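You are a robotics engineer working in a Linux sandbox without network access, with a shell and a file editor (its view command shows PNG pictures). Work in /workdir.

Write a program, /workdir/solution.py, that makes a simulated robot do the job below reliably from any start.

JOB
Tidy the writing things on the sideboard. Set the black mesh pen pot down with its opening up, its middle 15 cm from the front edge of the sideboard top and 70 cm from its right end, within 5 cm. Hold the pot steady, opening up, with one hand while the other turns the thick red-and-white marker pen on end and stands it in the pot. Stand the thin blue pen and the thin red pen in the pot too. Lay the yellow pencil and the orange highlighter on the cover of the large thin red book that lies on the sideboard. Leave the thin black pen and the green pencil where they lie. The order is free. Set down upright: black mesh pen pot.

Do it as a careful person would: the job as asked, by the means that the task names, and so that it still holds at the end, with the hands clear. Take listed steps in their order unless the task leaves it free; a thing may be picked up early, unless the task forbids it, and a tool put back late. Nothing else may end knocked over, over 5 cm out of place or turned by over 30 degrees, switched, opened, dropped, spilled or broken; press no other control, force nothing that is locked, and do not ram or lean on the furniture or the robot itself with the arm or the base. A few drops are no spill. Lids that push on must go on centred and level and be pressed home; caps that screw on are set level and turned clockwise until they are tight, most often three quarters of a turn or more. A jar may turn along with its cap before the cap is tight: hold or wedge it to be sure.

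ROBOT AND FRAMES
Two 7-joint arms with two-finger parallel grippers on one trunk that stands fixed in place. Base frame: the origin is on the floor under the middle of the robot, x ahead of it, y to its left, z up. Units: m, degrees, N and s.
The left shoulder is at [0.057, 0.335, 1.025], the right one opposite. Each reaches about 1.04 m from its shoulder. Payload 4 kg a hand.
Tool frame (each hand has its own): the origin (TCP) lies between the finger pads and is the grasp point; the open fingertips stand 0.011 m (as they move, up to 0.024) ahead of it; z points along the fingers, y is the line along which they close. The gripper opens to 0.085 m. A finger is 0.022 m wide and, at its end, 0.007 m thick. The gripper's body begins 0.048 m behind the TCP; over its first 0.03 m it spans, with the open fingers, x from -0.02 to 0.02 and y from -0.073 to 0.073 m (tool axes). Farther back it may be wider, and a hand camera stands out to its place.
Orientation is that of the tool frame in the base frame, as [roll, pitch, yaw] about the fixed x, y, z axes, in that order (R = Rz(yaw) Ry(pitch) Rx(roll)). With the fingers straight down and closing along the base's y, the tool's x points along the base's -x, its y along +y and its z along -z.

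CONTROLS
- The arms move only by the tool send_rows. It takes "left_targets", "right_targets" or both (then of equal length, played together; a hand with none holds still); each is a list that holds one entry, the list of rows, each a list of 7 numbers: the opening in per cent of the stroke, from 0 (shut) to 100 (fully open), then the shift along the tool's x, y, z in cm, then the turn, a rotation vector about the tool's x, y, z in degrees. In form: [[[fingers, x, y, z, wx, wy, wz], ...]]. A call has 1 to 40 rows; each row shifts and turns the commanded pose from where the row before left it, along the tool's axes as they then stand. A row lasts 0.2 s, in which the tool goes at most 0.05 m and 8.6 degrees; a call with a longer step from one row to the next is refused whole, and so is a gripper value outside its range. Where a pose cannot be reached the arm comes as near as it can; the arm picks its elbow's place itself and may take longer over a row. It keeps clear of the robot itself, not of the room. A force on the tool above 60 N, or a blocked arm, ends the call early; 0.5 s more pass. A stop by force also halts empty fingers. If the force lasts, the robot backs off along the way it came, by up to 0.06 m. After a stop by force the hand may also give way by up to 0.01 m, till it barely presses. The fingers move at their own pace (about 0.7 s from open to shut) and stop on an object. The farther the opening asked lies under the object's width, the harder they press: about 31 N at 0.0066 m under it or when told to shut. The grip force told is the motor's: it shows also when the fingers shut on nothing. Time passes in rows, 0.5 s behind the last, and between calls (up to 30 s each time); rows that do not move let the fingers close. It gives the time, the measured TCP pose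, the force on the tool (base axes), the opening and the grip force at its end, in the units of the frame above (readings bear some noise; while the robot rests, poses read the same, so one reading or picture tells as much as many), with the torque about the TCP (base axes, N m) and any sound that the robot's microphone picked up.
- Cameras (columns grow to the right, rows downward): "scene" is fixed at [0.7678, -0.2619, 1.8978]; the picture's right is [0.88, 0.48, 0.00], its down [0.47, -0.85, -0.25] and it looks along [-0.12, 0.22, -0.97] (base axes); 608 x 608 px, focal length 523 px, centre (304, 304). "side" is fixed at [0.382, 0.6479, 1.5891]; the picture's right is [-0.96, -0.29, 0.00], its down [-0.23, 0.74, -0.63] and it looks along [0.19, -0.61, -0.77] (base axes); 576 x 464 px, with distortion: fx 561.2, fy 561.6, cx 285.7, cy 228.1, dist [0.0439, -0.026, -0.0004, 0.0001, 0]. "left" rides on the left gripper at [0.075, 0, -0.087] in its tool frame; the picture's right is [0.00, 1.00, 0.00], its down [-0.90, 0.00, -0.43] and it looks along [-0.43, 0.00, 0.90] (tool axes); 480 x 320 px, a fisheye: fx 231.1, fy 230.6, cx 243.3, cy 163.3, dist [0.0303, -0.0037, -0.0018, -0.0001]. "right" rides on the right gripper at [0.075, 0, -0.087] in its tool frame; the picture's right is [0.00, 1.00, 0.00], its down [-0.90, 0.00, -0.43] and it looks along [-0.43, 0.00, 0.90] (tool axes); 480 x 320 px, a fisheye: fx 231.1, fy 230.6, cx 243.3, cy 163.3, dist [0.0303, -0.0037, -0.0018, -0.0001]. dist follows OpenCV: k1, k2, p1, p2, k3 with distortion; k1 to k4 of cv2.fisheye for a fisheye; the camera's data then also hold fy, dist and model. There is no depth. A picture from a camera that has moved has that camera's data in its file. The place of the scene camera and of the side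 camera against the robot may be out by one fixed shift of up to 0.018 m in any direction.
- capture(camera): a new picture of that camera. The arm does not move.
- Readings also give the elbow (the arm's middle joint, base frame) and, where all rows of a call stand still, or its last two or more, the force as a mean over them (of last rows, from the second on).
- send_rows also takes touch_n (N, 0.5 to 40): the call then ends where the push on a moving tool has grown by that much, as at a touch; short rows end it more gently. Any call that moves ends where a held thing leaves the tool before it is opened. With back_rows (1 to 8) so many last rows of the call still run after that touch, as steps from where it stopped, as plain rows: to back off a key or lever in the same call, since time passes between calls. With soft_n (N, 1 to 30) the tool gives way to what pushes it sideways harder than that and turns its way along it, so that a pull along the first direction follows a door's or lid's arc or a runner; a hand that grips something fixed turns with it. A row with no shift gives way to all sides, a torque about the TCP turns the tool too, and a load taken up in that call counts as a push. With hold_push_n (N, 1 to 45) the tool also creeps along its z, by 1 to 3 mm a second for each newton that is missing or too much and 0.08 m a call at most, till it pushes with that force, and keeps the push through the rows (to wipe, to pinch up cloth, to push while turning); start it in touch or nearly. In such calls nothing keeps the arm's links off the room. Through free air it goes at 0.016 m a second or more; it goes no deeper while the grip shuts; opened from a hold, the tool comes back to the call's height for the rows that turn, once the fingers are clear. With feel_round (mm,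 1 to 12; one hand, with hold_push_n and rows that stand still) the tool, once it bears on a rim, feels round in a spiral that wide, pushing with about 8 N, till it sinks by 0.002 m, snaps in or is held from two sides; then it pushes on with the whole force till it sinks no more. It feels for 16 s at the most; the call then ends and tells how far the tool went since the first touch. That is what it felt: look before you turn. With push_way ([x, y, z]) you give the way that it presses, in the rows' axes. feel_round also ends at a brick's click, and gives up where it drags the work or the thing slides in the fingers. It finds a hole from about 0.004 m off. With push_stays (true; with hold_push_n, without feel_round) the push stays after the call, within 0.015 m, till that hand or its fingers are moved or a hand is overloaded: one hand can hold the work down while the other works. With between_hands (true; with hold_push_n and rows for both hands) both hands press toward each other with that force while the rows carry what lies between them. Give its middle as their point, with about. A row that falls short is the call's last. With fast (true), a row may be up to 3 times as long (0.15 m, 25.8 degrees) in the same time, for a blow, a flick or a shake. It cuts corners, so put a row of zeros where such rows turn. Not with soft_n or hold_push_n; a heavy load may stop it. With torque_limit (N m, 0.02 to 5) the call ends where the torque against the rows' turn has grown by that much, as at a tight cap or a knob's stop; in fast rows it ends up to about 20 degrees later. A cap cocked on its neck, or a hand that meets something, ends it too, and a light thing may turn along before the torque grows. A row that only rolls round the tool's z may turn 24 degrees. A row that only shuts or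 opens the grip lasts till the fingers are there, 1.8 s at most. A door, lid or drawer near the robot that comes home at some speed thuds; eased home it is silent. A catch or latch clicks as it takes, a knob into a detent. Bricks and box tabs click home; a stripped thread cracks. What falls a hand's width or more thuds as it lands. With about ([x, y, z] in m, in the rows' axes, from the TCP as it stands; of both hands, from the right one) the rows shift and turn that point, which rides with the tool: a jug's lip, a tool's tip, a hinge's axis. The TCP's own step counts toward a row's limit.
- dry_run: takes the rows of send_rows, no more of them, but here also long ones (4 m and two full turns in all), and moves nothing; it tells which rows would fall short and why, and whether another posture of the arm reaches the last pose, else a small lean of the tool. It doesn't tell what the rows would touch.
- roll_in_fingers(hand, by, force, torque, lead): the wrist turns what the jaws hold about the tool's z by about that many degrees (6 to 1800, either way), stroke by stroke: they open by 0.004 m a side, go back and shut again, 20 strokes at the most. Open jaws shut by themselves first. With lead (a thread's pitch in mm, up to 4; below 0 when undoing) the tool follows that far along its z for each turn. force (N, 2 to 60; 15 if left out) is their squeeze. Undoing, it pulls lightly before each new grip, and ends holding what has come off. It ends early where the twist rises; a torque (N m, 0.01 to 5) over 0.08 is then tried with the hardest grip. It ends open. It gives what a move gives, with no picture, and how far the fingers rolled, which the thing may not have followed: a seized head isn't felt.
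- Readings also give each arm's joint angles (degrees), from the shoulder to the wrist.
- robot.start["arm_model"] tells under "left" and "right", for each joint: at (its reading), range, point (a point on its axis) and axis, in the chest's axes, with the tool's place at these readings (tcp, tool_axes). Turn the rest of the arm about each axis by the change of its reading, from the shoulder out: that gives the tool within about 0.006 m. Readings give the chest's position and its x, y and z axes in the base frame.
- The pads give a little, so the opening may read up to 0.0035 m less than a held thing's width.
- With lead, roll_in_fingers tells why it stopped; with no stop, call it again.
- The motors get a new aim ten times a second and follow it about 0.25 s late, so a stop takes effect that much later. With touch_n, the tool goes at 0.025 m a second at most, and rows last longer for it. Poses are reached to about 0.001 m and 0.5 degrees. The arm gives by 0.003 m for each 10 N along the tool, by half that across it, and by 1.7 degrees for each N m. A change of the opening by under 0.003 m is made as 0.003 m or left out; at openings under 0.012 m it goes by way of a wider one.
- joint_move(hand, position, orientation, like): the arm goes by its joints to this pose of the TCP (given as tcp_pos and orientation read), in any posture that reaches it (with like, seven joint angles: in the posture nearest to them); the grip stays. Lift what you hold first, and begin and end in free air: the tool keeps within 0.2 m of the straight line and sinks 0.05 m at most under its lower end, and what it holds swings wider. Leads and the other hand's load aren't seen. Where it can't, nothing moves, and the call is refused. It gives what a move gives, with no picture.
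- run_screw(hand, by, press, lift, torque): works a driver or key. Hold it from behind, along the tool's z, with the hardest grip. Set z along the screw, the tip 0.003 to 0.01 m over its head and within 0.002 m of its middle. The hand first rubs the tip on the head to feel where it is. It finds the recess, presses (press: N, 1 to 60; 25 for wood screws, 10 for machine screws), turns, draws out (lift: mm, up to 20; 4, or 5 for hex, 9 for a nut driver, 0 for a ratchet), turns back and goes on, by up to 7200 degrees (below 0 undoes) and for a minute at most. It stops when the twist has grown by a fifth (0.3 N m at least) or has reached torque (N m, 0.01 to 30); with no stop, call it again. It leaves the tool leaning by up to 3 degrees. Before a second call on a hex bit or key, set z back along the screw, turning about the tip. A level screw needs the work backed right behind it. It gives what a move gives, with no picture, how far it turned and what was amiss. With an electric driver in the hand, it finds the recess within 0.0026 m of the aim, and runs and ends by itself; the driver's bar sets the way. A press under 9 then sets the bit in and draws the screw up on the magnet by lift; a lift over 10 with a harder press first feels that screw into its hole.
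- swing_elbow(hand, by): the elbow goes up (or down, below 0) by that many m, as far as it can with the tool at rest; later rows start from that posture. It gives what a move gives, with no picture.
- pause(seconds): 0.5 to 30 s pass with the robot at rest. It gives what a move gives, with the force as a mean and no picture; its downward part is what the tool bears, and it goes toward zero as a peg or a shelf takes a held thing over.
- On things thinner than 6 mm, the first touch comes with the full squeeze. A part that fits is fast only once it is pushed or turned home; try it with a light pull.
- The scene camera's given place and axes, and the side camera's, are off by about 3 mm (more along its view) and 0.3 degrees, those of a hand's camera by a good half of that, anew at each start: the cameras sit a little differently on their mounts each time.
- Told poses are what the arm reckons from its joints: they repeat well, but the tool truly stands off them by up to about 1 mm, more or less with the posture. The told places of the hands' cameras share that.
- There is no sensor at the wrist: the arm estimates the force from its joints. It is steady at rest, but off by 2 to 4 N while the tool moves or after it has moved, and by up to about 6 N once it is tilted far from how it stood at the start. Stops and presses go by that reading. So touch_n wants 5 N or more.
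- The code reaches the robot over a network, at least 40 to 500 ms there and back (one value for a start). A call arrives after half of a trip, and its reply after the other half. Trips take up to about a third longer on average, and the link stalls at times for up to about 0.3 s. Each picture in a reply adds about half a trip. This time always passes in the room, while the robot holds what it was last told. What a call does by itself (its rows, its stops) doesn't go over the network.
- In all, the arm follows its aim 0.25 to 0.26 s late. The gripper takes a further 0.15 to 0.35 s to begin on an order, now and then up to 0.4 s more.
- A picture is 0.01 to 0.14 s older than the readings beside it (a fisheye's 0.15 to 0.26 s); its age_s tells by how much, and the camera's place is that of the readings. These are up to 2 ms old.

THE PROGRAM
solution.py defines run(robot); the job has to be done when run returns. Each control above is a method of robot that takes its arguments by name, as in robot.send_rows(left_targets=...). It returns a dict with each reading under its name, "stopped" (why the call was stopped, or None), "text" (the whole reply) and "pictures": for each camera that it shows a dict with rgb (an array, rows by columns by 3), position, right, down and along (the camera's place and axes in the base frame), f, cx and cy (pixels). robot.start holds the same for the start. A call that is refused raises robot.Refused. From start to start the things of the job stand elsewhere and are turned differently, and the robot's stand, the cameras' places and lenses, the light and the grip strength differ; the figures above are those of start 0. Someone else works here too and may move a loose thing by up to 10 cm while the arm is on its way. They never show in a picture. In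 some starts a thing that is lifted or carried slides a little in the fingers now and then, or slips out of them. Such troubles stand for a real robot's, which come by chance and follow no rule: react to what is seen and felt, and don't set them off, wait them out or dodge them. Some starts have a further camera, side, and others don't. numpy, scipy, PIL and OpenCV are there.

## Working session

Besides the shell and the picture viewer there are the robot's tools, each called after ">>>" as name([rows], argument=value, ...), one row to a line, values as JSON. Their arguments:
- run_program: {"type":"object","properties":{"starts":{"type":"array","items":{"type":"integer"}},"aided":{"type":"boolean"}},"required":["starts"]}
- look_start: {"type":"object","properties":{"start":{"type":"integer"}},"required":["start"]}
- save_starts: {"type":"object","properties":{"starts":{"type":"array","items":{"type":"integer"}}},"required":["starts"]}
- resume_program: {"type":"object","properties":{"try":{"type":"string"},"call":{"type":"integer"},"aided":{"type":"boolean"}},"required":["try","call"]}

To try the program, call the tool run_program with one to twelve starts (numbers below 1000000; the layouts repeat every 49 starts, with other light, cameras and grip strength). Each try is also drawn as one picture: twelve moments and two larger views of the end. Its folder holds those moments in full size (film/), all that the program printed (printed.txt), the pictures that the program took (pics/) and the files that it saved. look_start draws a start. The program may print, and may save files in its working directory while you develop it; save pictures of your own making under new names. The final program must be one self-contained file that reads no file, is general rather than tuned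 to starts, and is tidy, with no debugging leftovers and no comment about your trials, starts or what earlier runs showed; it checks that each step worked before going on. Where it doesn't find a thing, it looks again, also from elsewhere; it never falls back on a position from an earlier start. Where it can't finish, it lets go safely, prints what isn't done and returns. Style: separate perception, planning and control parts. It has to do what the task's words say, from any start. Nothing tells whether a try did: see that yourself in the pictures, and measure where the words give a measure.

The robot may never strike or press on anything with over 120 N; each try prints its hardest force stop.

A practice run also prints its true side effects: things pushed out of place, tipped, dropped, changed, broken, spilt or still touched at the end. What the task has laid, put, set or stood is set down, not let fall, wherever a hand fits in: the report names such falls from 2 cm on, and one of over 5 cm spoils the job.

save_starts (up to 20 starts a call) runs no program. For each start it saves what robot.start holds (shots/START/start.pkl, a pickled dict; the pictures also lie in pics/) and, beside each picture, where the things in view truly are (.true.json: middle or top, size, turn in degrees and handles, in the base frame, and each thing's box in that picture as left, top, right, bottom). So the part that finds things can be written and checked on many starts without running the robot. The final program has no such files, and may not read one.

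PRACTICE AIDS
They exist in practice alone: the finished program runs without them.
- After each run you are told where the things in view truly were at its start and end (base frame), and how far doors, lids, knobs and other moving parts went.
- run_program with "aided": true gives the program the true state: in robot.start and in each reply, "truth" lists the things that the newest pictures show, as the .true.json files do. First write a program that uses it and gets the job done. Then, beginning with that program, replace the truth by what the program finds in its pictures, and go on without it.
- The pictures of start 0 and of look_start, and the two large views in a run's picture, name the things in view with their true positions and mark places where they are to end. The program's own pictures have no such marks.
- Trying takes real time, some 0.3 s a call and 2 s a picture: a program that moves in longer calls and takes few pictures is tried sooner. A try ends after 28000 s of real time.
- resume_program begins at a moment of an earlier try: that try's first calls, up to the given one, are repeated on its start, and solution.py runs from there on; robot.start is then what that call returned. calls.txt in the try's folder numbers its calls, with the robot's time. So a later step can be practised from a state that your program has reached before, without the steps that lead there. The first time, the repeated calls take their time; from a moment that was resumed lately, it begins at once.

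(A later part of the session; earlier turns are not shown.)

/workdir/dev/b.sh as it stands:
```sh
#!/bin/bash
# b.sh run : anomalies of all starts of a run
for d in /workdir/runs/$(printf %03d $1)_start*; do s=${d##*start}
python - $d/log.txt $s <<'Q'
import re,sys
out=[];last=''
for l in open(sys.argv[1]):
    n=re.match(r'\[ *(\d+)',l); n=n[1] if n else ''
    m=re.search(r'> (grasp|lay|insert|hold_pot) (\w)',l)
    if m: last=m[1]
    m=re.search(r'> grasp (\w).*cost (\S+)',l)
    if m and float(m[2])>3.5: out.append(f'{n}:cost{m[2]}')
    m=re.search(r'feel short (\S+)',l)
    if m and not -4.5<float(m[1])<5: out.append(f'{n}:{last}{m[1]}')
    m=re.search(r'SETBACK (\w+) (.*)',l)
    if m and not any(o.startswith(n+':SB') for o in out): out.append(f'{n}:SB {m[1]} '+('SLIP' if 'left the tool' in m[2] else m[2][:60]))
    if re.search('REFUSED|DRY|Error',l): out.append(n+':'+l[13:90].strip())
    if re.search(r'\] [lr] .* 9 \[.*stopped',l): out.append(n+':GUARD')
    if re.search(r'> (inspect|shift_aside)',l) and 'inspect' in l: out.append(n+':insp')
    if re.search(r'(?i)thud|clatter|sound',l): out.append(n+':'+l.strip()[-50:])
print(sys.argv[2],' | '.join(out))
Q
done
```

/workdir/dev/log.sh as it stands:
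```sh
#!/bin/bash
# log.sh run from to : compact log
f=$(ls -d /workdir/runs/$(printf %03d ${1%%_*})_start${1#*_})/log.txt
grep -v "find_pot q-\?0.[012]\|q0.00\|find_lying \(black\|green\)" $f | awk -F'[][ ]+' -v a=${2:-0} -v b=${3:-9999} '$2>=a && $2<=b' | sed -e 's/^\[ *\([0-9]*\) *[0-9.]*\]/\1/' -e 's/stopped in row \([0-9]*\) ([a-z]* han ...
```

>>> run_program(starts=[147,166,167,168,170,172,173,174,175,177,179,180], aided=true)

```text
start 147: the program ran to its end; ended at 327 s after 176 calls; force stops 0; side effects: none; picture: runs/013_start147/film.png
truly, at the start (base frame, m): pen pot middle [0.72, 0.192, 0.849], turned -90.0 degrees; sideboard top top [0.688, 0.07, 0.8], turned -90.0 degrees; marker pen middle [0.595, -0.038, 0.809], turned -142.0 degrees; pen middle [0.57, 0.362, 0.805], turned 0.0 degrees; pen middle [0.583, 0.27, 0.805], turned -93.0 degrees; pencil middle [0.496, -0.138, 0.804], turned -79.0 degrees; paperback middle [0.68, -0.35, 0.817], turned -63.0 degrees; highlighter middle [0.807, 0.0, 0.808], turned -88.0 degrees
truly, at the end (base frame, m): pen pot middle [0.629, 0.067, 0.849], turned -120.0 degrees; sideboard top top [0.688, 0.07, 0.8], turned -90.0 degrees; marker pen middle [0.642, 0.07, 0.868], turned 33.0 degrees; pen middle [0.621, 0.054, 0.864], turned -60.0 degrees; pen middle [0.639, 0.092, 0.872], turned -171.0 degrees; pencil middle [0.648, -0.347, 0.826], turned -79.0 degrees; paperback middle [0.68, -0.35, 0.817], turned -66.0 degrees; highlighter middle [0.708, -0.33, 0.83], turned -89.0 degrees; paperback middle [0.68, -0.35, 0.806], turned -146.0 degrees
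truly, parts that move: top sideboard drawer slides from 0 (shut) to 308 (open) mm: 0 at the start, 0 to 0 on the way, 0 at the end; right sideboard door turns from 0 (shut) to 108 (open) degrees: 0 at the start, 0 to 0 on the way, 0 at the end
The writing things are tidied.
cpu 41 calls 176 goal [0.627 0.07 ] depth 0.419 len 1.398

start 166: the program ran to its end; ended at 301 s after 174 calls; force stops 0; side effects: none; picture: runs/013_start166/film.png
truly, at the start (base frame, m): pen pot middle [0.67, 0.221, 0.849], turned -90.0 degrees; sideboard top top [0.638, 0.12, 0.8], turned -90.0 degrees; marker pen middle [0.567, 0.009, 0.809], turned 144.0 degrees; pen middle [0.52, 0.391, 0.805], turned 0.0 degrees; pen middle [0.55, 0.321, 0.805], turned 0.0 degrees; pencil middle [0.55, -0.079, 0.804], turned 0.0 degrees; paperback middle [0.63, -0.3, 0.817], turned -63.0 degrees; highlighter middle [0.699, 0.079, 0.808], turned -130.0 degrees
truly, at the end (base frame, m): pen pot middle [0.58, 0.119, 0.849], turned -106.0 degrees; sideboard top top [0.638, 0.12, 0.8], turned -90.0 degrees; marker pen middle [0.591, 0.129, 0.869], turned -130.0 degrees; pen middle [0.582, 0.11, 0.864], turned -20.0 degrees; pen middle [0.58, 0.137, 0.873], turned 2.0 degrees; pencil middle [0.622, -0.273, 0.826], turned -45.0 degrees; paperback middle [0.63, -0.3, 0.817], turned -60.0 degrees; highlighter middle [0.602, -0.323, 0.83], turned -71.0 degrees; paperback middle [0.63, -0.3, 0.806], turned 20.0 degrees
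truly, parts that move: top sideboard drawer slides from 0 (shut) to 308 (open) mm: 0 at the start, 0 to 0 on the way, 0 at the end
The writing things are tidied.
cpu 44 calls 174 goal [0.58  0.118] depth 0.418 len 1.398

start 167: the program ran to its end; ended at 350 s after 181 calls; force stops 0; side effects: none; picture: runs/013_start167/film.png
truly, at the start (base frame, m): pen pot middle [0.77, 0.19, 0.849], turned -90.0 degrees; sideboard top top [0.738, 0.07, 0.8], turned -90.0 degrees; marker pen middle [0.651, -0.05, 0.809], turned -10.0 degrees; pen middle [0.62, 0.36, 0.805], turned 0.0 degrees; pen middle [0.646, 0.259, 0.805], turned -166.0 degrees; pencil middle [0.572, 0.119, 0.804], turned 56.0 degrees; paperback middle [0.73, -0.35, 0.817], turned -63.0 degrees; highlighter middle [0.795, 0.019, 0.808], turned 40.0 degrees
truly, at the end (base frame, m): pen pot middle [0.678, 0.069, 0.849], turned -90.0 degrees; sideboard top top [0.738, 0.07, 0.8], turned -90.0 degrees; marker pen middle [0.681, 0.083, 0.868], turned -134.0 degrees; pen middle [0.697, 0.076, 0.871], turned 51.0 degrees; pen middle [0.686, 0.063, 0.862], turned -166.0 degrees; pencil middle [0.722, -0.331, 0.826], turned 56.0 degrees; paperback middle [0.73, -0.35, 0.817], turned -64.0 degrees; highlighter middle [0.746, -0.392, 0.83], turned 40.0 degrees
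truly, parts that move: top sideboard drawer slides from 0 (shut) to 308 (open) mm: 0 at the start, 0 to 0 on the way, 0 at the end; middle sideboard drawer slides from 0 (shut) to 308 (open) mm: 0 at the start, 0 to 0 on the way, 0 at the end; left sideboard door turns from 0 (shut) to 108 (open) degrees: 0 at the start, 0 to 0 on the way, 0 at the end
The writing things are tidied.
cpu 41 calls 181 goal [0.676 0.074] depth 0.415 len 1.392

start 168: the program ran to its end; ended at 339 s after 182 calls; force stops 0; side effects: none; picture: runs/013_start168/film.png
truly, at the start (base frame, m): pen pot middle [0.738, 0.13, 0.849], turned -90.0 degrees; sideboard top top [0.688, 0.02, 0.8], turned -90.0 degrees; marker pen middle [0.598, -0.09, 0.809], turned 0.0 degrees; pen middle [0.588, 0.3, 0.805], turned 0.0 degrees; pen middle [0.62, 0.197, 0.805], turned 146.0 degrees; pencil middle [0.561, -0.178, 0.804], turned 29.0 degrees; paperback middle [0.68, -0.4, 0.817], turned -63.0 degrees; highlighter middle [0.781, -0.104, 0.808], turned -61.0 degrees
truly, at the end (base frame, m): pen pot middle [0.629, 0.017, 0.849], turned -120.0 degrees; sideboard top top [0.688, 0.02, 0.8], turned -90.0 degrees; marker pen middle [0.635, 0.027, 0.868], turned -129.0 degrees; pen middle [0.616, 0.005, 0.865], turned -69.0 degrees; pen middle [0.628, 0.01, 0.867], turned -19.0 degrees; pencil middle [0.673, -0.367, 0.826], turned 44.0 degrees; paperback middle [0.68, -0.4, 0.817], turned -67.0 degrees; highlighter middle [0.715, -0.414, 0.83], turned -106.0 degrees
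truly, parts that move: top sideboard drawer slides from 0 (shut) to 308 (open) mm: 0 at the start, 0 to 0 on the way, 0 at the end
The writing things are tidied.
cpu 42 calls 182 goal [0.63  0.017] depth 0.420 len 1.402

start 170: the program ran to its end; ended at 405 s after 179 calls; force stops 0; side effects: none; picture: runs/013_start170/film.png
truly, at the start (base frame, m): pen pot middle [0.702, 0.151, 0.849], turned -90.0 degrees; sideboard top top [0.688, 0.02, 0.8], turned -90.0 degrees; marker pen middle [0.61, -0.092, 0.809], turned -172.0 degrees; pen middle [0.55, 0.3, 0.805], turned 0.0 degrees; pen middle [0.59, 0.175, 0.805], turned -136.0 degrees; pencil middle [0.564, -0.173, 0.804], turned -20.0 degrees; paperback middle [0.68, -0.4, 0.817], turned -63.0 degrees; highlighter middle [0.733, -0.043, 0.808], turned 95.0 degrees; paperback middle [0.68, -0.4, 0.806], turned 76.0 degrees
truly, at the end (base frame, m): pen pot middle [0.626, 0.021, 0.849], turned -105.0 degrees; sideboard top top [0.688, 0.02, 0.8], turned -90.0 degrees; marker pen middle [0.632, 0.023, 0.865], turned 37.0 degrees; pen middle [0.615, 0.007, 0.865], turned 162.0 degrees; pen middle [0.629, 0.044, 0.871], turned -157.0 degrees; pencil middle [0.671, -0.355, 0.826], turned -35.0 degrees; paperback middle [0.68, -0.4, 0.817], turned -58.0 degrees; highlighter middle [0.635, -0.42, 0.83], turned 94.0 degrees
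truly, parts that move: top sideboard drawer slides from 0 (shut) to 308 (open) mm: 0 at the start, 0 to 0 on the way, 0 at the end; right sideboard door turns from 0 (shut) to 108 (open) degrees: 0 at the start, 0 to 0 on the way, 0 at the end
The writing things are tidied.
cpu 42 calls 179 goal [0.625 0.021] depth 0.422 len 1.396

start 172: the program ran to its end; ended at 328 s after 179 calls; force stops 0; side effects: none; picture: runs/013_start172/film.png
truly, at the start (base frame, m): pen pot middle [0.657, 0.232, 0.849], turned 6.0 degrees; sideboard top top [0.638, 0.07, 0.8], turned -90.0 degrees; marker pen middle [0.538, -0.027, 0.809], turned -4.0 degrees; pen middle [0.52, 0.35, 0.805], turned 0.0 degrees; pen middle [0.555, 0.259, 0.805], turned 78.0 degrees; pencil middle [0.703, -0.154, 0.804], turned 169.0 degrees; paperback middle [0.63, -0.35, 0.817], turned -63.0 degrees; highlighter middle [0.694, -0.027, 0.808], turned 36.0 degrees; paperback middle [0.63, -0.35, 0.806], turned 76.0 degrees
truly, at the end (base frame, m): pen pot middle [0.58, 0.07, 0.849], turned -9.0 degrees; sideboard top top [0.638, 0.07, 0.8], turned -90.0 degrees; marker pen middle [0.591, 0.083, 0.87], turned -128.0 degrees; pen middle [0.586, 0.068, 0.862], turned -172.0 degrees; pen middle [0.595, 0.057, 0.869], turned 8.0 degrees; pencil middle [0.633, -0.331, 0.826], turned 139.0 degrees; paperback middle [0.63, -0.35, 0.817], turned -63.0 degrees; highlighter middle [0.636, -0.409, 0.83], turned -7.0 degrees; paperback middle [0.63, -0.35, 0.806], turned 98.0 degrees
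truly, parts that move: top sideboard drawer slides from 0 (shut) to 308 (open) mm: 0 at the start, 0 to 0 on the way, 0 at the end; left sideboard door turns from 0 (shut) to 108 (open) degrees: 0 at the start, 0 to 0 on the way, 0 at the end
The writing things are tidied.
cpu 44 calls 179 goal [0.58  0.071] depth 0.419 len 1.397

start 173: the program ran to its end; ended at 318 s after 177 calls; force stops 0; side effects: none; picture: runs/013_start173/film.png
truly, at the start (base frame, m): pen pot middle [0.688, 0.212, 0.849], turned -100.0 degrees; sideboard top top [0.638, 0.07, 0.8], turned -90.0 degrees; marker pen middle [0.532, -0.026, 0.809], turned -176.0 degrees; pen middle [0.52, 0.35, 0.805], turned 0.0 degrees; pen middle [0.564, 0.255, 0.805], turned -37.0 degrees; pencil middle [0.557, -0.145, 0.804], turned -162.0 degrees; paperback middle [0.63, -0.35, 0.817], turned -63.0 degrees; highlighter middle [0.79, -0.218, 0.808], turned -80.0 degrees; paperback middle [0.63, -0.35, 0.806], turned 76.0 degrees
truly, at the end (base frame, m): pen pot middle [0.582, 0.064, 0.849], turned -131.0 degrees; sideboard top top [0.638, 0.07, 0.8], turned -90.0 degrees; marker pen middle [0.585, 0.079, 0.87], turned 60.0 degrees; pen middle [0.608, 0.058, 0.873], turned 14.0 degrees; pen middle [0.584, 0.036, 0.874], turned -87.0 degrees; pencil middle [0.629, -0.327, 0.826], turned -133.0 degrees; paperback middle [0.63, -0.35, 0.817], turned -66.0 degrees; highlighter middle [0.659, -0.369, 0.83], turned -109.0 degrees; paperback middle [0.63, -0.35, 0.806], turned 170.0 degrees
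truly, parts that move: top sideboard drawer slides from 0 (shut) to 308 (open) mm: 0 at the start, 0 to 0 on the way, 0 at the end
The writing things are tidied.
cpu 42 calls 177 goal [0.578 0.07 ] depth 0.415 len 1.390

start 174: the program ran to its end; ended at 404 s after 208 calls; force stops 0; side effects: none; picture: runs/013_start174/film.png
truly, at the start (base frame, m): pen pot middle [0.783, 0.227, 0.849], turned 37.0 degrees; sideboard top top [0.738, 0.07, 0.8], turned -90.0 degrees; marker pen middle [0.656, -0.029, 0.809], turned 13.0 degrees; pen middle [0.62, 0.363, 0.805], turned 0.0 degrees; pen middle [0.639, 0.27, 0.805], turned 98.0 degrees; pencil middle [0.605, -0.156, 0.804], turned -11.0 degrees; paperback middle [0.73, -0.35, 0.817], turned -63.0 degrees; highlighter middle [0.815, 0.103, 0.808], turned -39.0 degrees
truly, at the end (base frame, m): pen pot middle [0.677, 0.074, 0.849], turned 41.0 degrees; sideboard top top [0.738, 0.07, 0.8], turned -90.0 degrees; marker pen middle [0.685, 0.088, 0.869], turned -93.0 degrees; pen middle [0.682, 0.069, 0.864], turned -9.0 degrees; pen middle [0.691, 0.055, 0.87], turned 4.0 degrees; pencil middle [0.717, -0.327, 0.826], turned -56.0 degrees; paperback middle [0.73, -0.35, 0.817], turned -59.0 degrees; highlighter middle [0.698, -0.371, 0.83], turned -51.0 degrees
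truly, parts that move: top sideboard drawer slides from 0 (shut) to 308 (open) mm: 0 at the start, 0 to 0 on the way, 0 at the end
The writing things are tidied.
cpu 51 calls 208 goal [0.681 0.07 ] depth 0.419 len 1.395

start 175: the program ran to its end; ended at 334 s after 181 calls; force stops 0; side effects: none; picture: runs/013_start175/film.png
truly, at the start (base frame, m): pen pot middle [0.778, 0.301, 0.849], turned 93.0 degrees; sideboard top top [0.738, 0.12, 0.8], turned -90.0 degrees; marker pen middle [0.641, 0.026, 0.809], turned 152.0 degrees; pen middle [0.607, 0.438, 0.805], turned -93.0 degrees; pen middle [0.635, 0.318, 0.805], turned -157.0 degrees; pencil middle [0.65, -0.07, 0.804], turned 0.0 degrees; paperback middle [0.73, -0.3, 0.817], turned -63.0 degrees; highlighter middle [0.808, 0.0, 0.808], turned -33.0 degrees
truly, at the end (base frame, m): pen pot middle [0.682, 0.115, 0.849], turned 94.0 degrees; sideboard top top [0.738, 0.12, 0.8], turned -90.0 degrees; marker pen middle [0.698, 0.124, 0.87], turned -129.0 degrees; pen middle [0.686, 0.112, 0.863], turned 164.0 degrees; pen middle [0.683, 0.102, 0.864], turned 165.0 degrees; pencil middle [0.712, -0.287, 0.826], turned 60.0 degrees; paperback middle [0.73, -0.3, 0.817], turned -65.0 degrees; highlighter middle [0.75, -0.318, 0.83], turned 42.0 degrees
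truly, parts that move: top sideboard drawer slides from 0 (shut) to 308 (open) mm: 0 at the start, 0 to 0 on the way, 0 at the end; left sideboard door turns from 0 (shut) to 108 (open) degrees: 0 at the start, 0 to 0 on the way, 0 at the end
The writing things are tidied.
cpu 42 calls 181 goal [0.681 0.119] depth 0.421 len 1.407

start 177: the program ran to its end; ended at 445 s after 199 calls; force stops 0; side effects: none; picture: runs/013_start177/film.png
truly, at the start (base frame, m): pen pot middle [0.804, 0.214, 0.849], turned -28.0 degrees; sideboard top top [0.738, 0.07, 0.8], turned -90.0 degrees; marker pen middle [0.658, -0.029, 0.809], turned -4.0 degrees; pen middle [0.638, 0.336, 0.805], turned -26.0 degrees; pen middle [0.661, 0.28, 0.805], turned 0.0 degrees; pencil middle [0.597, -0.129, 0.804], turned -162.0 degrees; paperback middle [0.73, -0.35, 0.817], turned -63.0 degrees; highlighter middle [0.834, 0.089, 0.808], turned 177.0 degrees
truly, at the end (base frame, m): pen pot middle [0.679, 0.068, 0.849], turned -28.0 degrees; sideboard top top [0.738, 0.07, 0.8], turned -90.0 degrees; marker pen middle [0.687, 0.082, 0.869], turned -136.0 degrees; pen middle [0.668, 0.06, 0.864], turned 150.0 degrees; pen middle [0.671, 0.076, 0.864], turned 75.0 degrees; pencil middle [0.731, -0.336, 0.826], turned 135.0 degrees; paperback middle [0.73, -0.35, 0.817], turned -63.0 degrees; highlighter middle [0.734, -0.411, 0.83], turned 162.0 degrees
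truly, parts that move: top sideboard drawer slides from 0 (shut) to 308 (open) mm: 0 at the start, 0 to 0 on the way, 0 at the end; middle sideboard drawer slides from 0 (shut) to 308 (open) mm: 0 at the start, 0 to 0 on the way, 0 at the end
Setback: the fingers missed the yellow pencil
The writing things are tidied.
cpu 45 calls 199 goal [0.678 0.069] depth 0.416 len 1.400

start 179: the program ran to its end; ended at 374 s after 203 calls; force stops 0; side effects: none; picture: runs/013_start179/film.png
truly, at the start (base frame, m): pen pot middle [0.665, 0.152, 0.849], turned 11.0 degrees; sideboard top top [0.638, 0.02, 0.8], turned -90.0 degrees; marker pen middle [0.53, -0.09, 0.809], turned 0.0 degrees; pen middle [0.504, 0.275, 0.805], turned -9.0 degrees; pen middle [0.55, 0.23, 0.805], turned 0.0 degrees; pencil middle [0.498, -0.204, 0.804], turned 9.0 degrees; paperback middle [0.63, -0.4, 0.817], turned -63.0 degrees; highlighter middle [0.7, -0.169, 0.808], turned 129.0 degrees
truly, at the end (base frame, m): pen pot middle [0.579, 0.016, 0.849], turned -5.0 degrees; sideboard top top [0.638, 0.02, 0.8], turned -90.0 degrees; marker pen middle [0.584, 0.017, 0.866], turned 39.0 degrees; pen middle [0.567, 0.004, 0.865], turned -70.0 degrees; pen middle [0.563, 0.015, 0.864], turned -114.0 degrees; pencil middle [0.623, -0.356, 0.826], turned -35.0 degrees; paperback middle [0.63, -0.4, 0.817], turned -60.0 degrees; highlighter middle [0.601, -0.399, 0.83], turned 128.0 degrees; paperback middle [0.63, -0.4, 0.806], turned -11.0 degrees
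Setback: the right hand has no way to go on
The writing things are tidied.
cpu 51 calls 203 goal [0.577 0.02 ] depth 0.417 len 1.393

start 180: the program ran to its end; ended at 308 s after 178 calls; force stops 0; side effects: none; picture: runs/013_start180/film.png
truly, at the start (base frame, m): pen pot middle [0.673, 0.257, 0.849], turned -99.0 degrees; sideboard top top [0.638, 0.12, 0.8], turned -90.0 degrees; marker pen middle [0.53, 0.01, 0.809], turned 0.0 degrees; pen middle [0.52, 0.4, 0.805], turned 0.0 degrees; pen middle [0.533, 0.308, 0.805], turned -124.0 degrees; pencil middle [0.525, -0.07, 0.804], turned 170.0 degrees; paperback middle [0.63, -0.3, 0.817], turned -63.0 degrees; highlighter middle [0.702, 0.05, 0.808], turned -179.0 degrees; paperback middle [0.63, -0.3, 0.806], turned 76.0 degrees
truly, at the end (base frame, m): pen pot middle [0.58, 0.117, 0.849], turned -130.0 degrees; sideboard top top [0.638, 0.12, 0.8], turned -90.0 degrees; marker pen middle [0.59, 0.129, 0.869], turned -124.0 degrees; pen middle [0.58, 0.11, 0.864], turned -38.0 degrees; pen middle [0.577, 0.095, 0.867], turned 159.0 degrees; pencil middle [0.636, -0.286, 0.826], turned 140.0 degrees; paperback middle [0.63, -0.3, 0.817], turned -66.0 degrees; highlighter middle [0.645, -0.241, 0.83], turned 149.0 degrees; paperback middle [0.63, -0.3, 0.806], turned -119.0 degrees
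truly, parts that move: top sideboard drawer slides from 0 (shut) to 308 (open) mm: 0 at the start, 0 to 0 on the way, 0 at the end
The writing things are tidied.
cpu 43 calls 178 goal [0.579 0.118] depth 0.420 len 1.401
```

```bash
cd /workdir && dev/b.sh 13; dev/log.sh 13_177 8 60
```

```text
147 170:insp
166 93:insert5.0 | 168:insp
167 175:insp
168 95:insert5.0 | 176:insp
170 173:insp
172 173:insp
173 171:insp
174 50:hold_pot27.3 | 131:lay6.0 | 202:insp
175 137:insert5.1 | 175:insp
177 27:SB grasp the fingers missed the yellow pencil | 29:SB pick the fingers missed the yellow pencil | 193:insp
179 76:SB pick the right hand has no way to go on | 197:insp
180 172:insp
8 r 8 [ 0.339 -0.35 1.099] w 0.0397 F [0.9, -1.0, 0.4] q [ -8 -5 -3 101 0 83 5] 
8 find_edge [-1. -0. -0.] [0.527 0.174 0.8 ]
8 find_edge [-1. -0. -0.] [ 0.527 -0.175 0.8 ]
8 find_edge [1. 0. 0.] None
8 find_edge [1. 0. 0.] [ 0.945 -0.175 0.8 ]
9 l 10 [0.62 0.349 1.12 ] w 0.04 F [0.1, 1.7, 0.8] q [-4 20 -2 72 0 69 2] 
10 capture left
11 l 10 [0.34 0.351 1.098] w 0.04 F [-0.8, 1.0, 0.7] q [ -6 -5 -2 101 0 83 5] 
12 r 10 [ 0.62 -0.35 1.119] w 0.0397 F [-0.6, -0.7, -1.1] q [-5 20 -3 72 0 69 2] 
13 capture right
14 r 10 [ 0.34 -0.349 1.099] w 0.0397 F [1.3, -0.7, 0.2] q [ -7 -5 -2 101 0 83 4] 
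14 find_edge [-1. -0. -0.] [0.528 0.174 0.8 ]
14 find_edge [-1. -0. -0.] [ 0.527 -0.176 0.8 ]
14 find_edge [1. 0. 0.] [0.945 0.174 0.8 ]
14 find_edge [1. 0. 0.] [ 0.943 -0.176 0.8 ]
14 find_book [ 0.727 -0.351 0.822] b94 err[-3 -1 5] Tyaw-63 Ttilt90
14 find_edge [-0. -1. -0.] [ 0.736 -0.631 0.8 ]
14 find_edge [0. 1. 0.] [0.736 0.769 0.8 ]
14 find_pot q0.72 [0.803 0.216 0.8 ] err[-1 2 0] Tyaw-28 Ttilt0
14 L marker q0.80 seen1.0 [ 0.657 -0.028 0.808] b-3 d0 err[-1 1 -1] Tyaw-4 Ttilt0
14 L blue pen q0.82 seen1.0 [0.638 0.338 0.805] b-26 d0 err[0 2 0] Tyaw-26 Ttilt0
14 L red pen q0.71 seen1.0 [0.661 0.282 0.805] b-0 d0 err[0 2 0] Tyaw0 Ttilt0
14 L yellow pencil q0.38 seen1.0 [ 0.593 -0.128 0.804] b-163 d0 err[-4 1 0] Tyaw-162 Ttilt5
14 L highlighter q0.79 seen1.0 [0.833 0.091 0.808] b177 d0 err[-1 2 0] Tyaw177 Ttilt0
14 find_pot q0.42 [0.8 0.207 0.8 ] err[-4 -7 0] Tyaw-28 Ttilt0
14 L marker q0.75 seen1.0 [ 0.655 -0.032 0.808] b-4 d0 err[-3 -3 -1] Tyaw-4 Ttilt0
14 L blue pen q0.57 seen1.0 [0.636 0.33 0.805] b-27 d0 err[-2 -6 0] Tyaw-26 Ttilt0
14 L red pen q0.41 seen1.0 [0.659 0.277 0.805] b-2 d0 err[-2 -3 0] Tyaw0 Ttilt0
14 L yellow pencil q0.87 seen1.0 [ 0.589 -0.134 0.804] b18 d0 err[-8 -5 0] Tyaw-162 Ttilt5
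14 L highlighter q0.59 seen1.0 [0.83 0.083 0.808] b177 d0 err[-4 -6 0] Tyaw177 Ttilt0
15 capture scene
15 L marker q0.73 seen1.0 [ 0.658 -0.025 0.808] b-6 d0 err[ 0 4 -1] Tyaw-4 Ttilt0
15 L blue pen q0.74 seen1.0 [0.638 0.345 0.805] b-28 d0 err[0 9 0] Tyaw-26 Ttilt0
15 L red pen q0.55 seen1.0 [0.662 0.289 0.805] b-2 d0 err[1 9 0] Tyaw0 Ttilt0
15 L highlighter q0.65 seen1.0 [0.837 0.094 0.808] b178 d0 err[3 5 0] Tyaw177 Ttilt0
15 L yellow pencil q0.74 seen1.0 [ 0.592 -0.129 0.804] b18 d0 err[-5 0 0] Tyaw-162 Ttilt5
15 camera_shift [-0.002 0.001 -0.013]
16 capture scene
16 find_pot q0.78 [0.802 0.216 0.8 ] err[-2 2 0] Tyaw-28 Ttilt0
16 L marker q0.73 seen1.0 [ 0.657 -0.028 0.808] b-6 d0 err[-1 1 -1] Tyaw-4 Ttilt0
16 L blue pen q0.74 seen1.0 [0.637 0.338 0.805] b-27 d0 err[-1 2 0] Tyaw-26 Ttilt0
16 L red pen q0.53 seen1.0 [0.66 0.282 0.805] b-2 d0 err[-1 2 0] Tyaw0 Ttilt0
16 L yellow pencil q0.75 seen1.0 [ 0.591 -0.131 0.804] b-162 d0 err[-6 -2 0] Tyaw-162 Ttilt5
16 L highlighter q0.65 seen1.0 [0.834 0.09 0.808] b178 d0 err[0 1 0] Tyaw177 Ttilt0
16 > lay_on_book yellow pencil 4.2 
17 > pick right yellow pencil 
18 r 16 [ 0.588 -0.135 0.907] w 0.0235 F [0.9, -1.1, 1.5] q [ 14 42 -11 72 8 68 -8] 
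19 capture right
19 L marker q0.65 seen0.7 [ 0.656 -0.032 0.808] b-7 d0 err[-2 -3 -1] Tyaw-4 Ttilt0
19 L yellow pencil q0.98 seen1.0 [ 0.592 -0.132 0.804] b-162 d0 err[-5 -3 0] Tyaw-162 Ttilt5
21 r 3 [ 0.591 -0.131 0.908] w 0.0235 F [-0.6, -1.3, 0.1] q [ 15 42 -11 72 8 67 -8] 
22 r 3 9 [ 0.592 -0.133 0.859] w 0.0235 F [0.0, -0.7, 2.0] q [ 15 45 -10 75 8 60 -9] 
23 capture right
23 L marker q0.62 seen0.7 [ 0.656 -0.031 0.808] b-7 d0 err[-2 -2 -1] Tyaw-4 Ttilt0
23 L yellow pencil q0.98 seen1.0 [ 0.592 -0.132 0.804] b18 d0 err[-5 -3 0] Tyaw-162 Ttilt5
23 > grasp right cost 0.0 open 0.024 held [0. 0. 0.02] [-1. -0. 0.] roll 0
24 r 2 9 [ 0.592 -0.132 0.835] w 0.0235 F [-0.6, -0.6, 1.7] q [ 15 47 -10 76 9 57 -9] 
25 r 7 5 [ 0.592 -0.133 0.824] w 0.0235 F [0.1, -0.9, 1.8] q [ 15 48 -10 77 9 56 -9] TOUCH7
25 feel short -0.4
26 r 1 [ 0.592 -0.133 0.824] w 0.0235 F [0.5, -0.6, 1.0] q [ 15 48 -10 77 9 56 -9] 
27 r 1 [ 0.592 -0.133 0.824] w 0.0 F [0.5, -0.6, 1.1] q [ 15 48 -10 77 9 56 -9] 
27 < SETBACK grasp the fingers missed the yellow pencil
28 r 1 [ 0.592 -0.132 0.824] w 0.0241 F [0.4, -0.6, 1.2] q [ 15 48 -10 77 9 56 -9] 
29 r 5 [ 0.591 -0.133 0.909] w 0.0241 F [1.3, 0.3, -0.6] q [ 15 42 -10 71 8 68 -8] 
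29 < SETBACK pick the fingers missed the yellow pencil
29 < SETBACK lay_on_book the fingers missed the yellow pencil
30 r 16 [ 0.342 -0.352 1.099] w 0.0241 F [1.0, 0.0, -0.1] q [ -6 -4 -2 100 0 84 6] 
31 r 1 [ 0.342 -0.352 1.099] w 0.04 F [1.4, -1.2, 0.9] q [ -7 -4 -2 101 0 83 6] 
32 capture scene
32 find_pot q0.78 [0.802 0.216 0.8 ] err[-2 2 0] Tyaw-28 Ttilt0
32 L marker q0.73 seen1.0 [ 0.657 -0.028 0.808] b-6 d0 err[-1 1 -1] Tyaw-4 Ttilt0
32 L blue pen q0.71 seen1.0 [0.636 0.338 0.805] b-27 d0 err[-2 2 0] Tyaw-26 Ttilt0
32 L red pen q0.53 seen1.0 [0.659 0.283 0.805] b-2 d0 err[-2 3 0] Tyaw0 Ttilt0
32 L yellow pencil q0.79 seen1.0 [ 0.591 -0.19 0.804] b-15 d0 err[-6 1 0] Tyaw165 Ttilt9
32 L highlighter q0.65 seen1.0 [0.834 0.09 0.808] b178 d0 err[0 1 0] Tyaw177 Ttilt0
32 > lay_on_book yellow pencil 4.2 
33 > pick right yellow pencil 
34 r 16 [ 0.592 -0.19 0.908] w 0.0241 F [0.4, -0.4, 1.7] q [ 12 39 -5 76 3 65 -32] 
35 capture right
35 L marker q0.85 seen1.0 [ 0.656 -0.032 0.808] b-5 d0 err[-2 -3 -1] Tyaw-4 Ttilt0
35 L yellow pencil q0.96 seen1.0 [ 0.59 -0.191 0.804] b165 d0 err[-7 0 0] Tyaw165 Ttilt9
37 r 3 [ 0.59 -0.191 0.91 ] w 0.0241 F [0.9, -0.3, 0.0] q [ 12 39 -5 76 3 65 -32] 
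38 r 3 9 [ 0.59 -0.191 0.858] w 0.0241 F [0.3, -0.4, 2.1] q [ 12 42 -4 80 3 58 -32] 
39 capture right
39 L marker q0.90 seen1.0 [ 0.656 -0.033 0.808] b-5 d0 err[-2 -4 -1] Tyaw-4 Ttilt0
39 L yellow pencil q0.97 seen1.0 [ 0.591 -0.191 0.804] b-15 d0 err[-6 0 0] Tyaw165 Ttilt9
39 > grasp right cost 0.0 open 0.024 held [0. 0. 0.02] [-1. 0. 0.] roll 0
40 r 2 9 [ 0.589 -0.192 0.836] w 0.0241 F [1.7, 0.2, 1.8] q [ 12 44 -4 81 3 55 -32] 
41 r 7 5 [ 0.59 -0.191 0.824] w 0.0241 F [-0.1, -0.1, 2.3] q [ 12 45 -5 82 4 53 -33] TOUCH7
41 feel short -0.4
42 r 1 [ 0.59 -0.191 0.824] w 0.0241 F [-0.1, 0.0, 1.7] q [ 12 45 -5 82 4 53 -33] 
43 r 1 [ 0.59 -0.191 0.824] w 0.0075 F [1.1, -0.5, 2.9] q [ 12 45 -5 82 5 53 -33] 
44 r 4 [ 0.59 -0.191 0.864] w 0.0075 F [1.0, 0.4, -0.4] q [ 11 42 -5 80 4 58 -32] 
44 > lay right 
46 r 10 [ 0.727 -0.332 0.864] w 0.0075 F [0.0, 0.1, 0.8] q [ 0 59 2 44 -3 77 -43] 
47 capture right
47 find_held q0.62 moved 0 yellow pencil [ 0.727 -0.332 0.844] b136 d0 err[-4 3 0] Tyaw135 Ttilt2 prior err[-4 4 0] Tyaw135 Ttilt2
49 r 3 [ 0.725 -0.33 0.865] w 0.0075 F [1.1, -1.1, -0.1] q [ 1 58 3 45 -2 77 -43] 
50 r 11 5 [ 0.726 -0.331 0.846] w 0.0075 F [0.0, -0.7, 1.5] q [ 0 59 3 46 -3 74 -43] TOUCH10
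50 feel short -0.3
51 r 1 [ 0.726 -0.331 0.846] w 0.022 F [0.1, -0.6, 0.8] q [ 0 59 3 46 -3 74 -43] 
52 r 8 [ 0.725 -0.332 0.93 ] w 0.022 F [1.0, -0.4, -0.3] q [ 0 56 3 37 -3 86 -43] 
53 capture right
53 L yellow pencil q0.96 seen1.0 [ 0.725 -0.335 0.826] b-45 d0 err[-6 1 0] Tyaw135 Ttilt0
54 r 16 [ 0.34 -0.35 1.101] w 0.022 F [0.4, -0.8, 2.4] q [ -8 -4 -3 100 0 84 4] 
55 r 1 [ 0.34 -0.35 1.101] w 0.04 F [0.3, -1.2, 1.7] q [ -8 -4 -3 100 0 84 5] 
56 capture scene
56 find_pot q0.79 [0.802 0.216 0.8 ] err[-2 2 0] Tyaw-28 Ttilt0
56 L marker q0.73 seen1.0 [ 0.657 -0.028 0.808] b-6 d0 err[-1 1 -1] Tyaw-4 Ttilt0
56 L blue pen q0.72 seen1.0 [0.637 0.338 0.805] b-27 d0 err[-1 2 0] Tyaw-26 Ttilt0
56 L red pen q0.54 seen1.0 [0.66 0.282 0.805] b-2 d0 err[-1 2 0] Tyaw0 Ttilt0
56 L yellow pencil q0.76 seen1.0 [ 0.728 -0.332 0.826] b-44 d0 err[-3 4 0] Tyaw135 Ttilt0
56 L highlighter q0.65 seen1.0 [0.834 0.089 0.808] b178 d0 err[0 0 0] Tyaw177 Ttilt0
56 > lay_on_book highlighter 4.2 
57 > pick right highlighter 
58 r 25 [0.758 0.095 0.884] w 0.0331 F [1.6, -1.8, -0.7] q [ 44 60 3 56 46 40 -75] 
59 capture right
59 find_pot q0.87 [0.803 0.209 0.8 ] err[-1 -5 0] Tyaw-28 Ttilt0
59 L marker q0.25 seen0.0 [ 0.815 -0.217 0.831] b-40 d0 err[ 157 -188 21] Tyaw-4 Ttilt0
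59 L highlighter q0.87 seen1.0 [0.831 0.088 0.808] b176 d0 err[-3 -1 0] Tyaw177 Ttilt0
```

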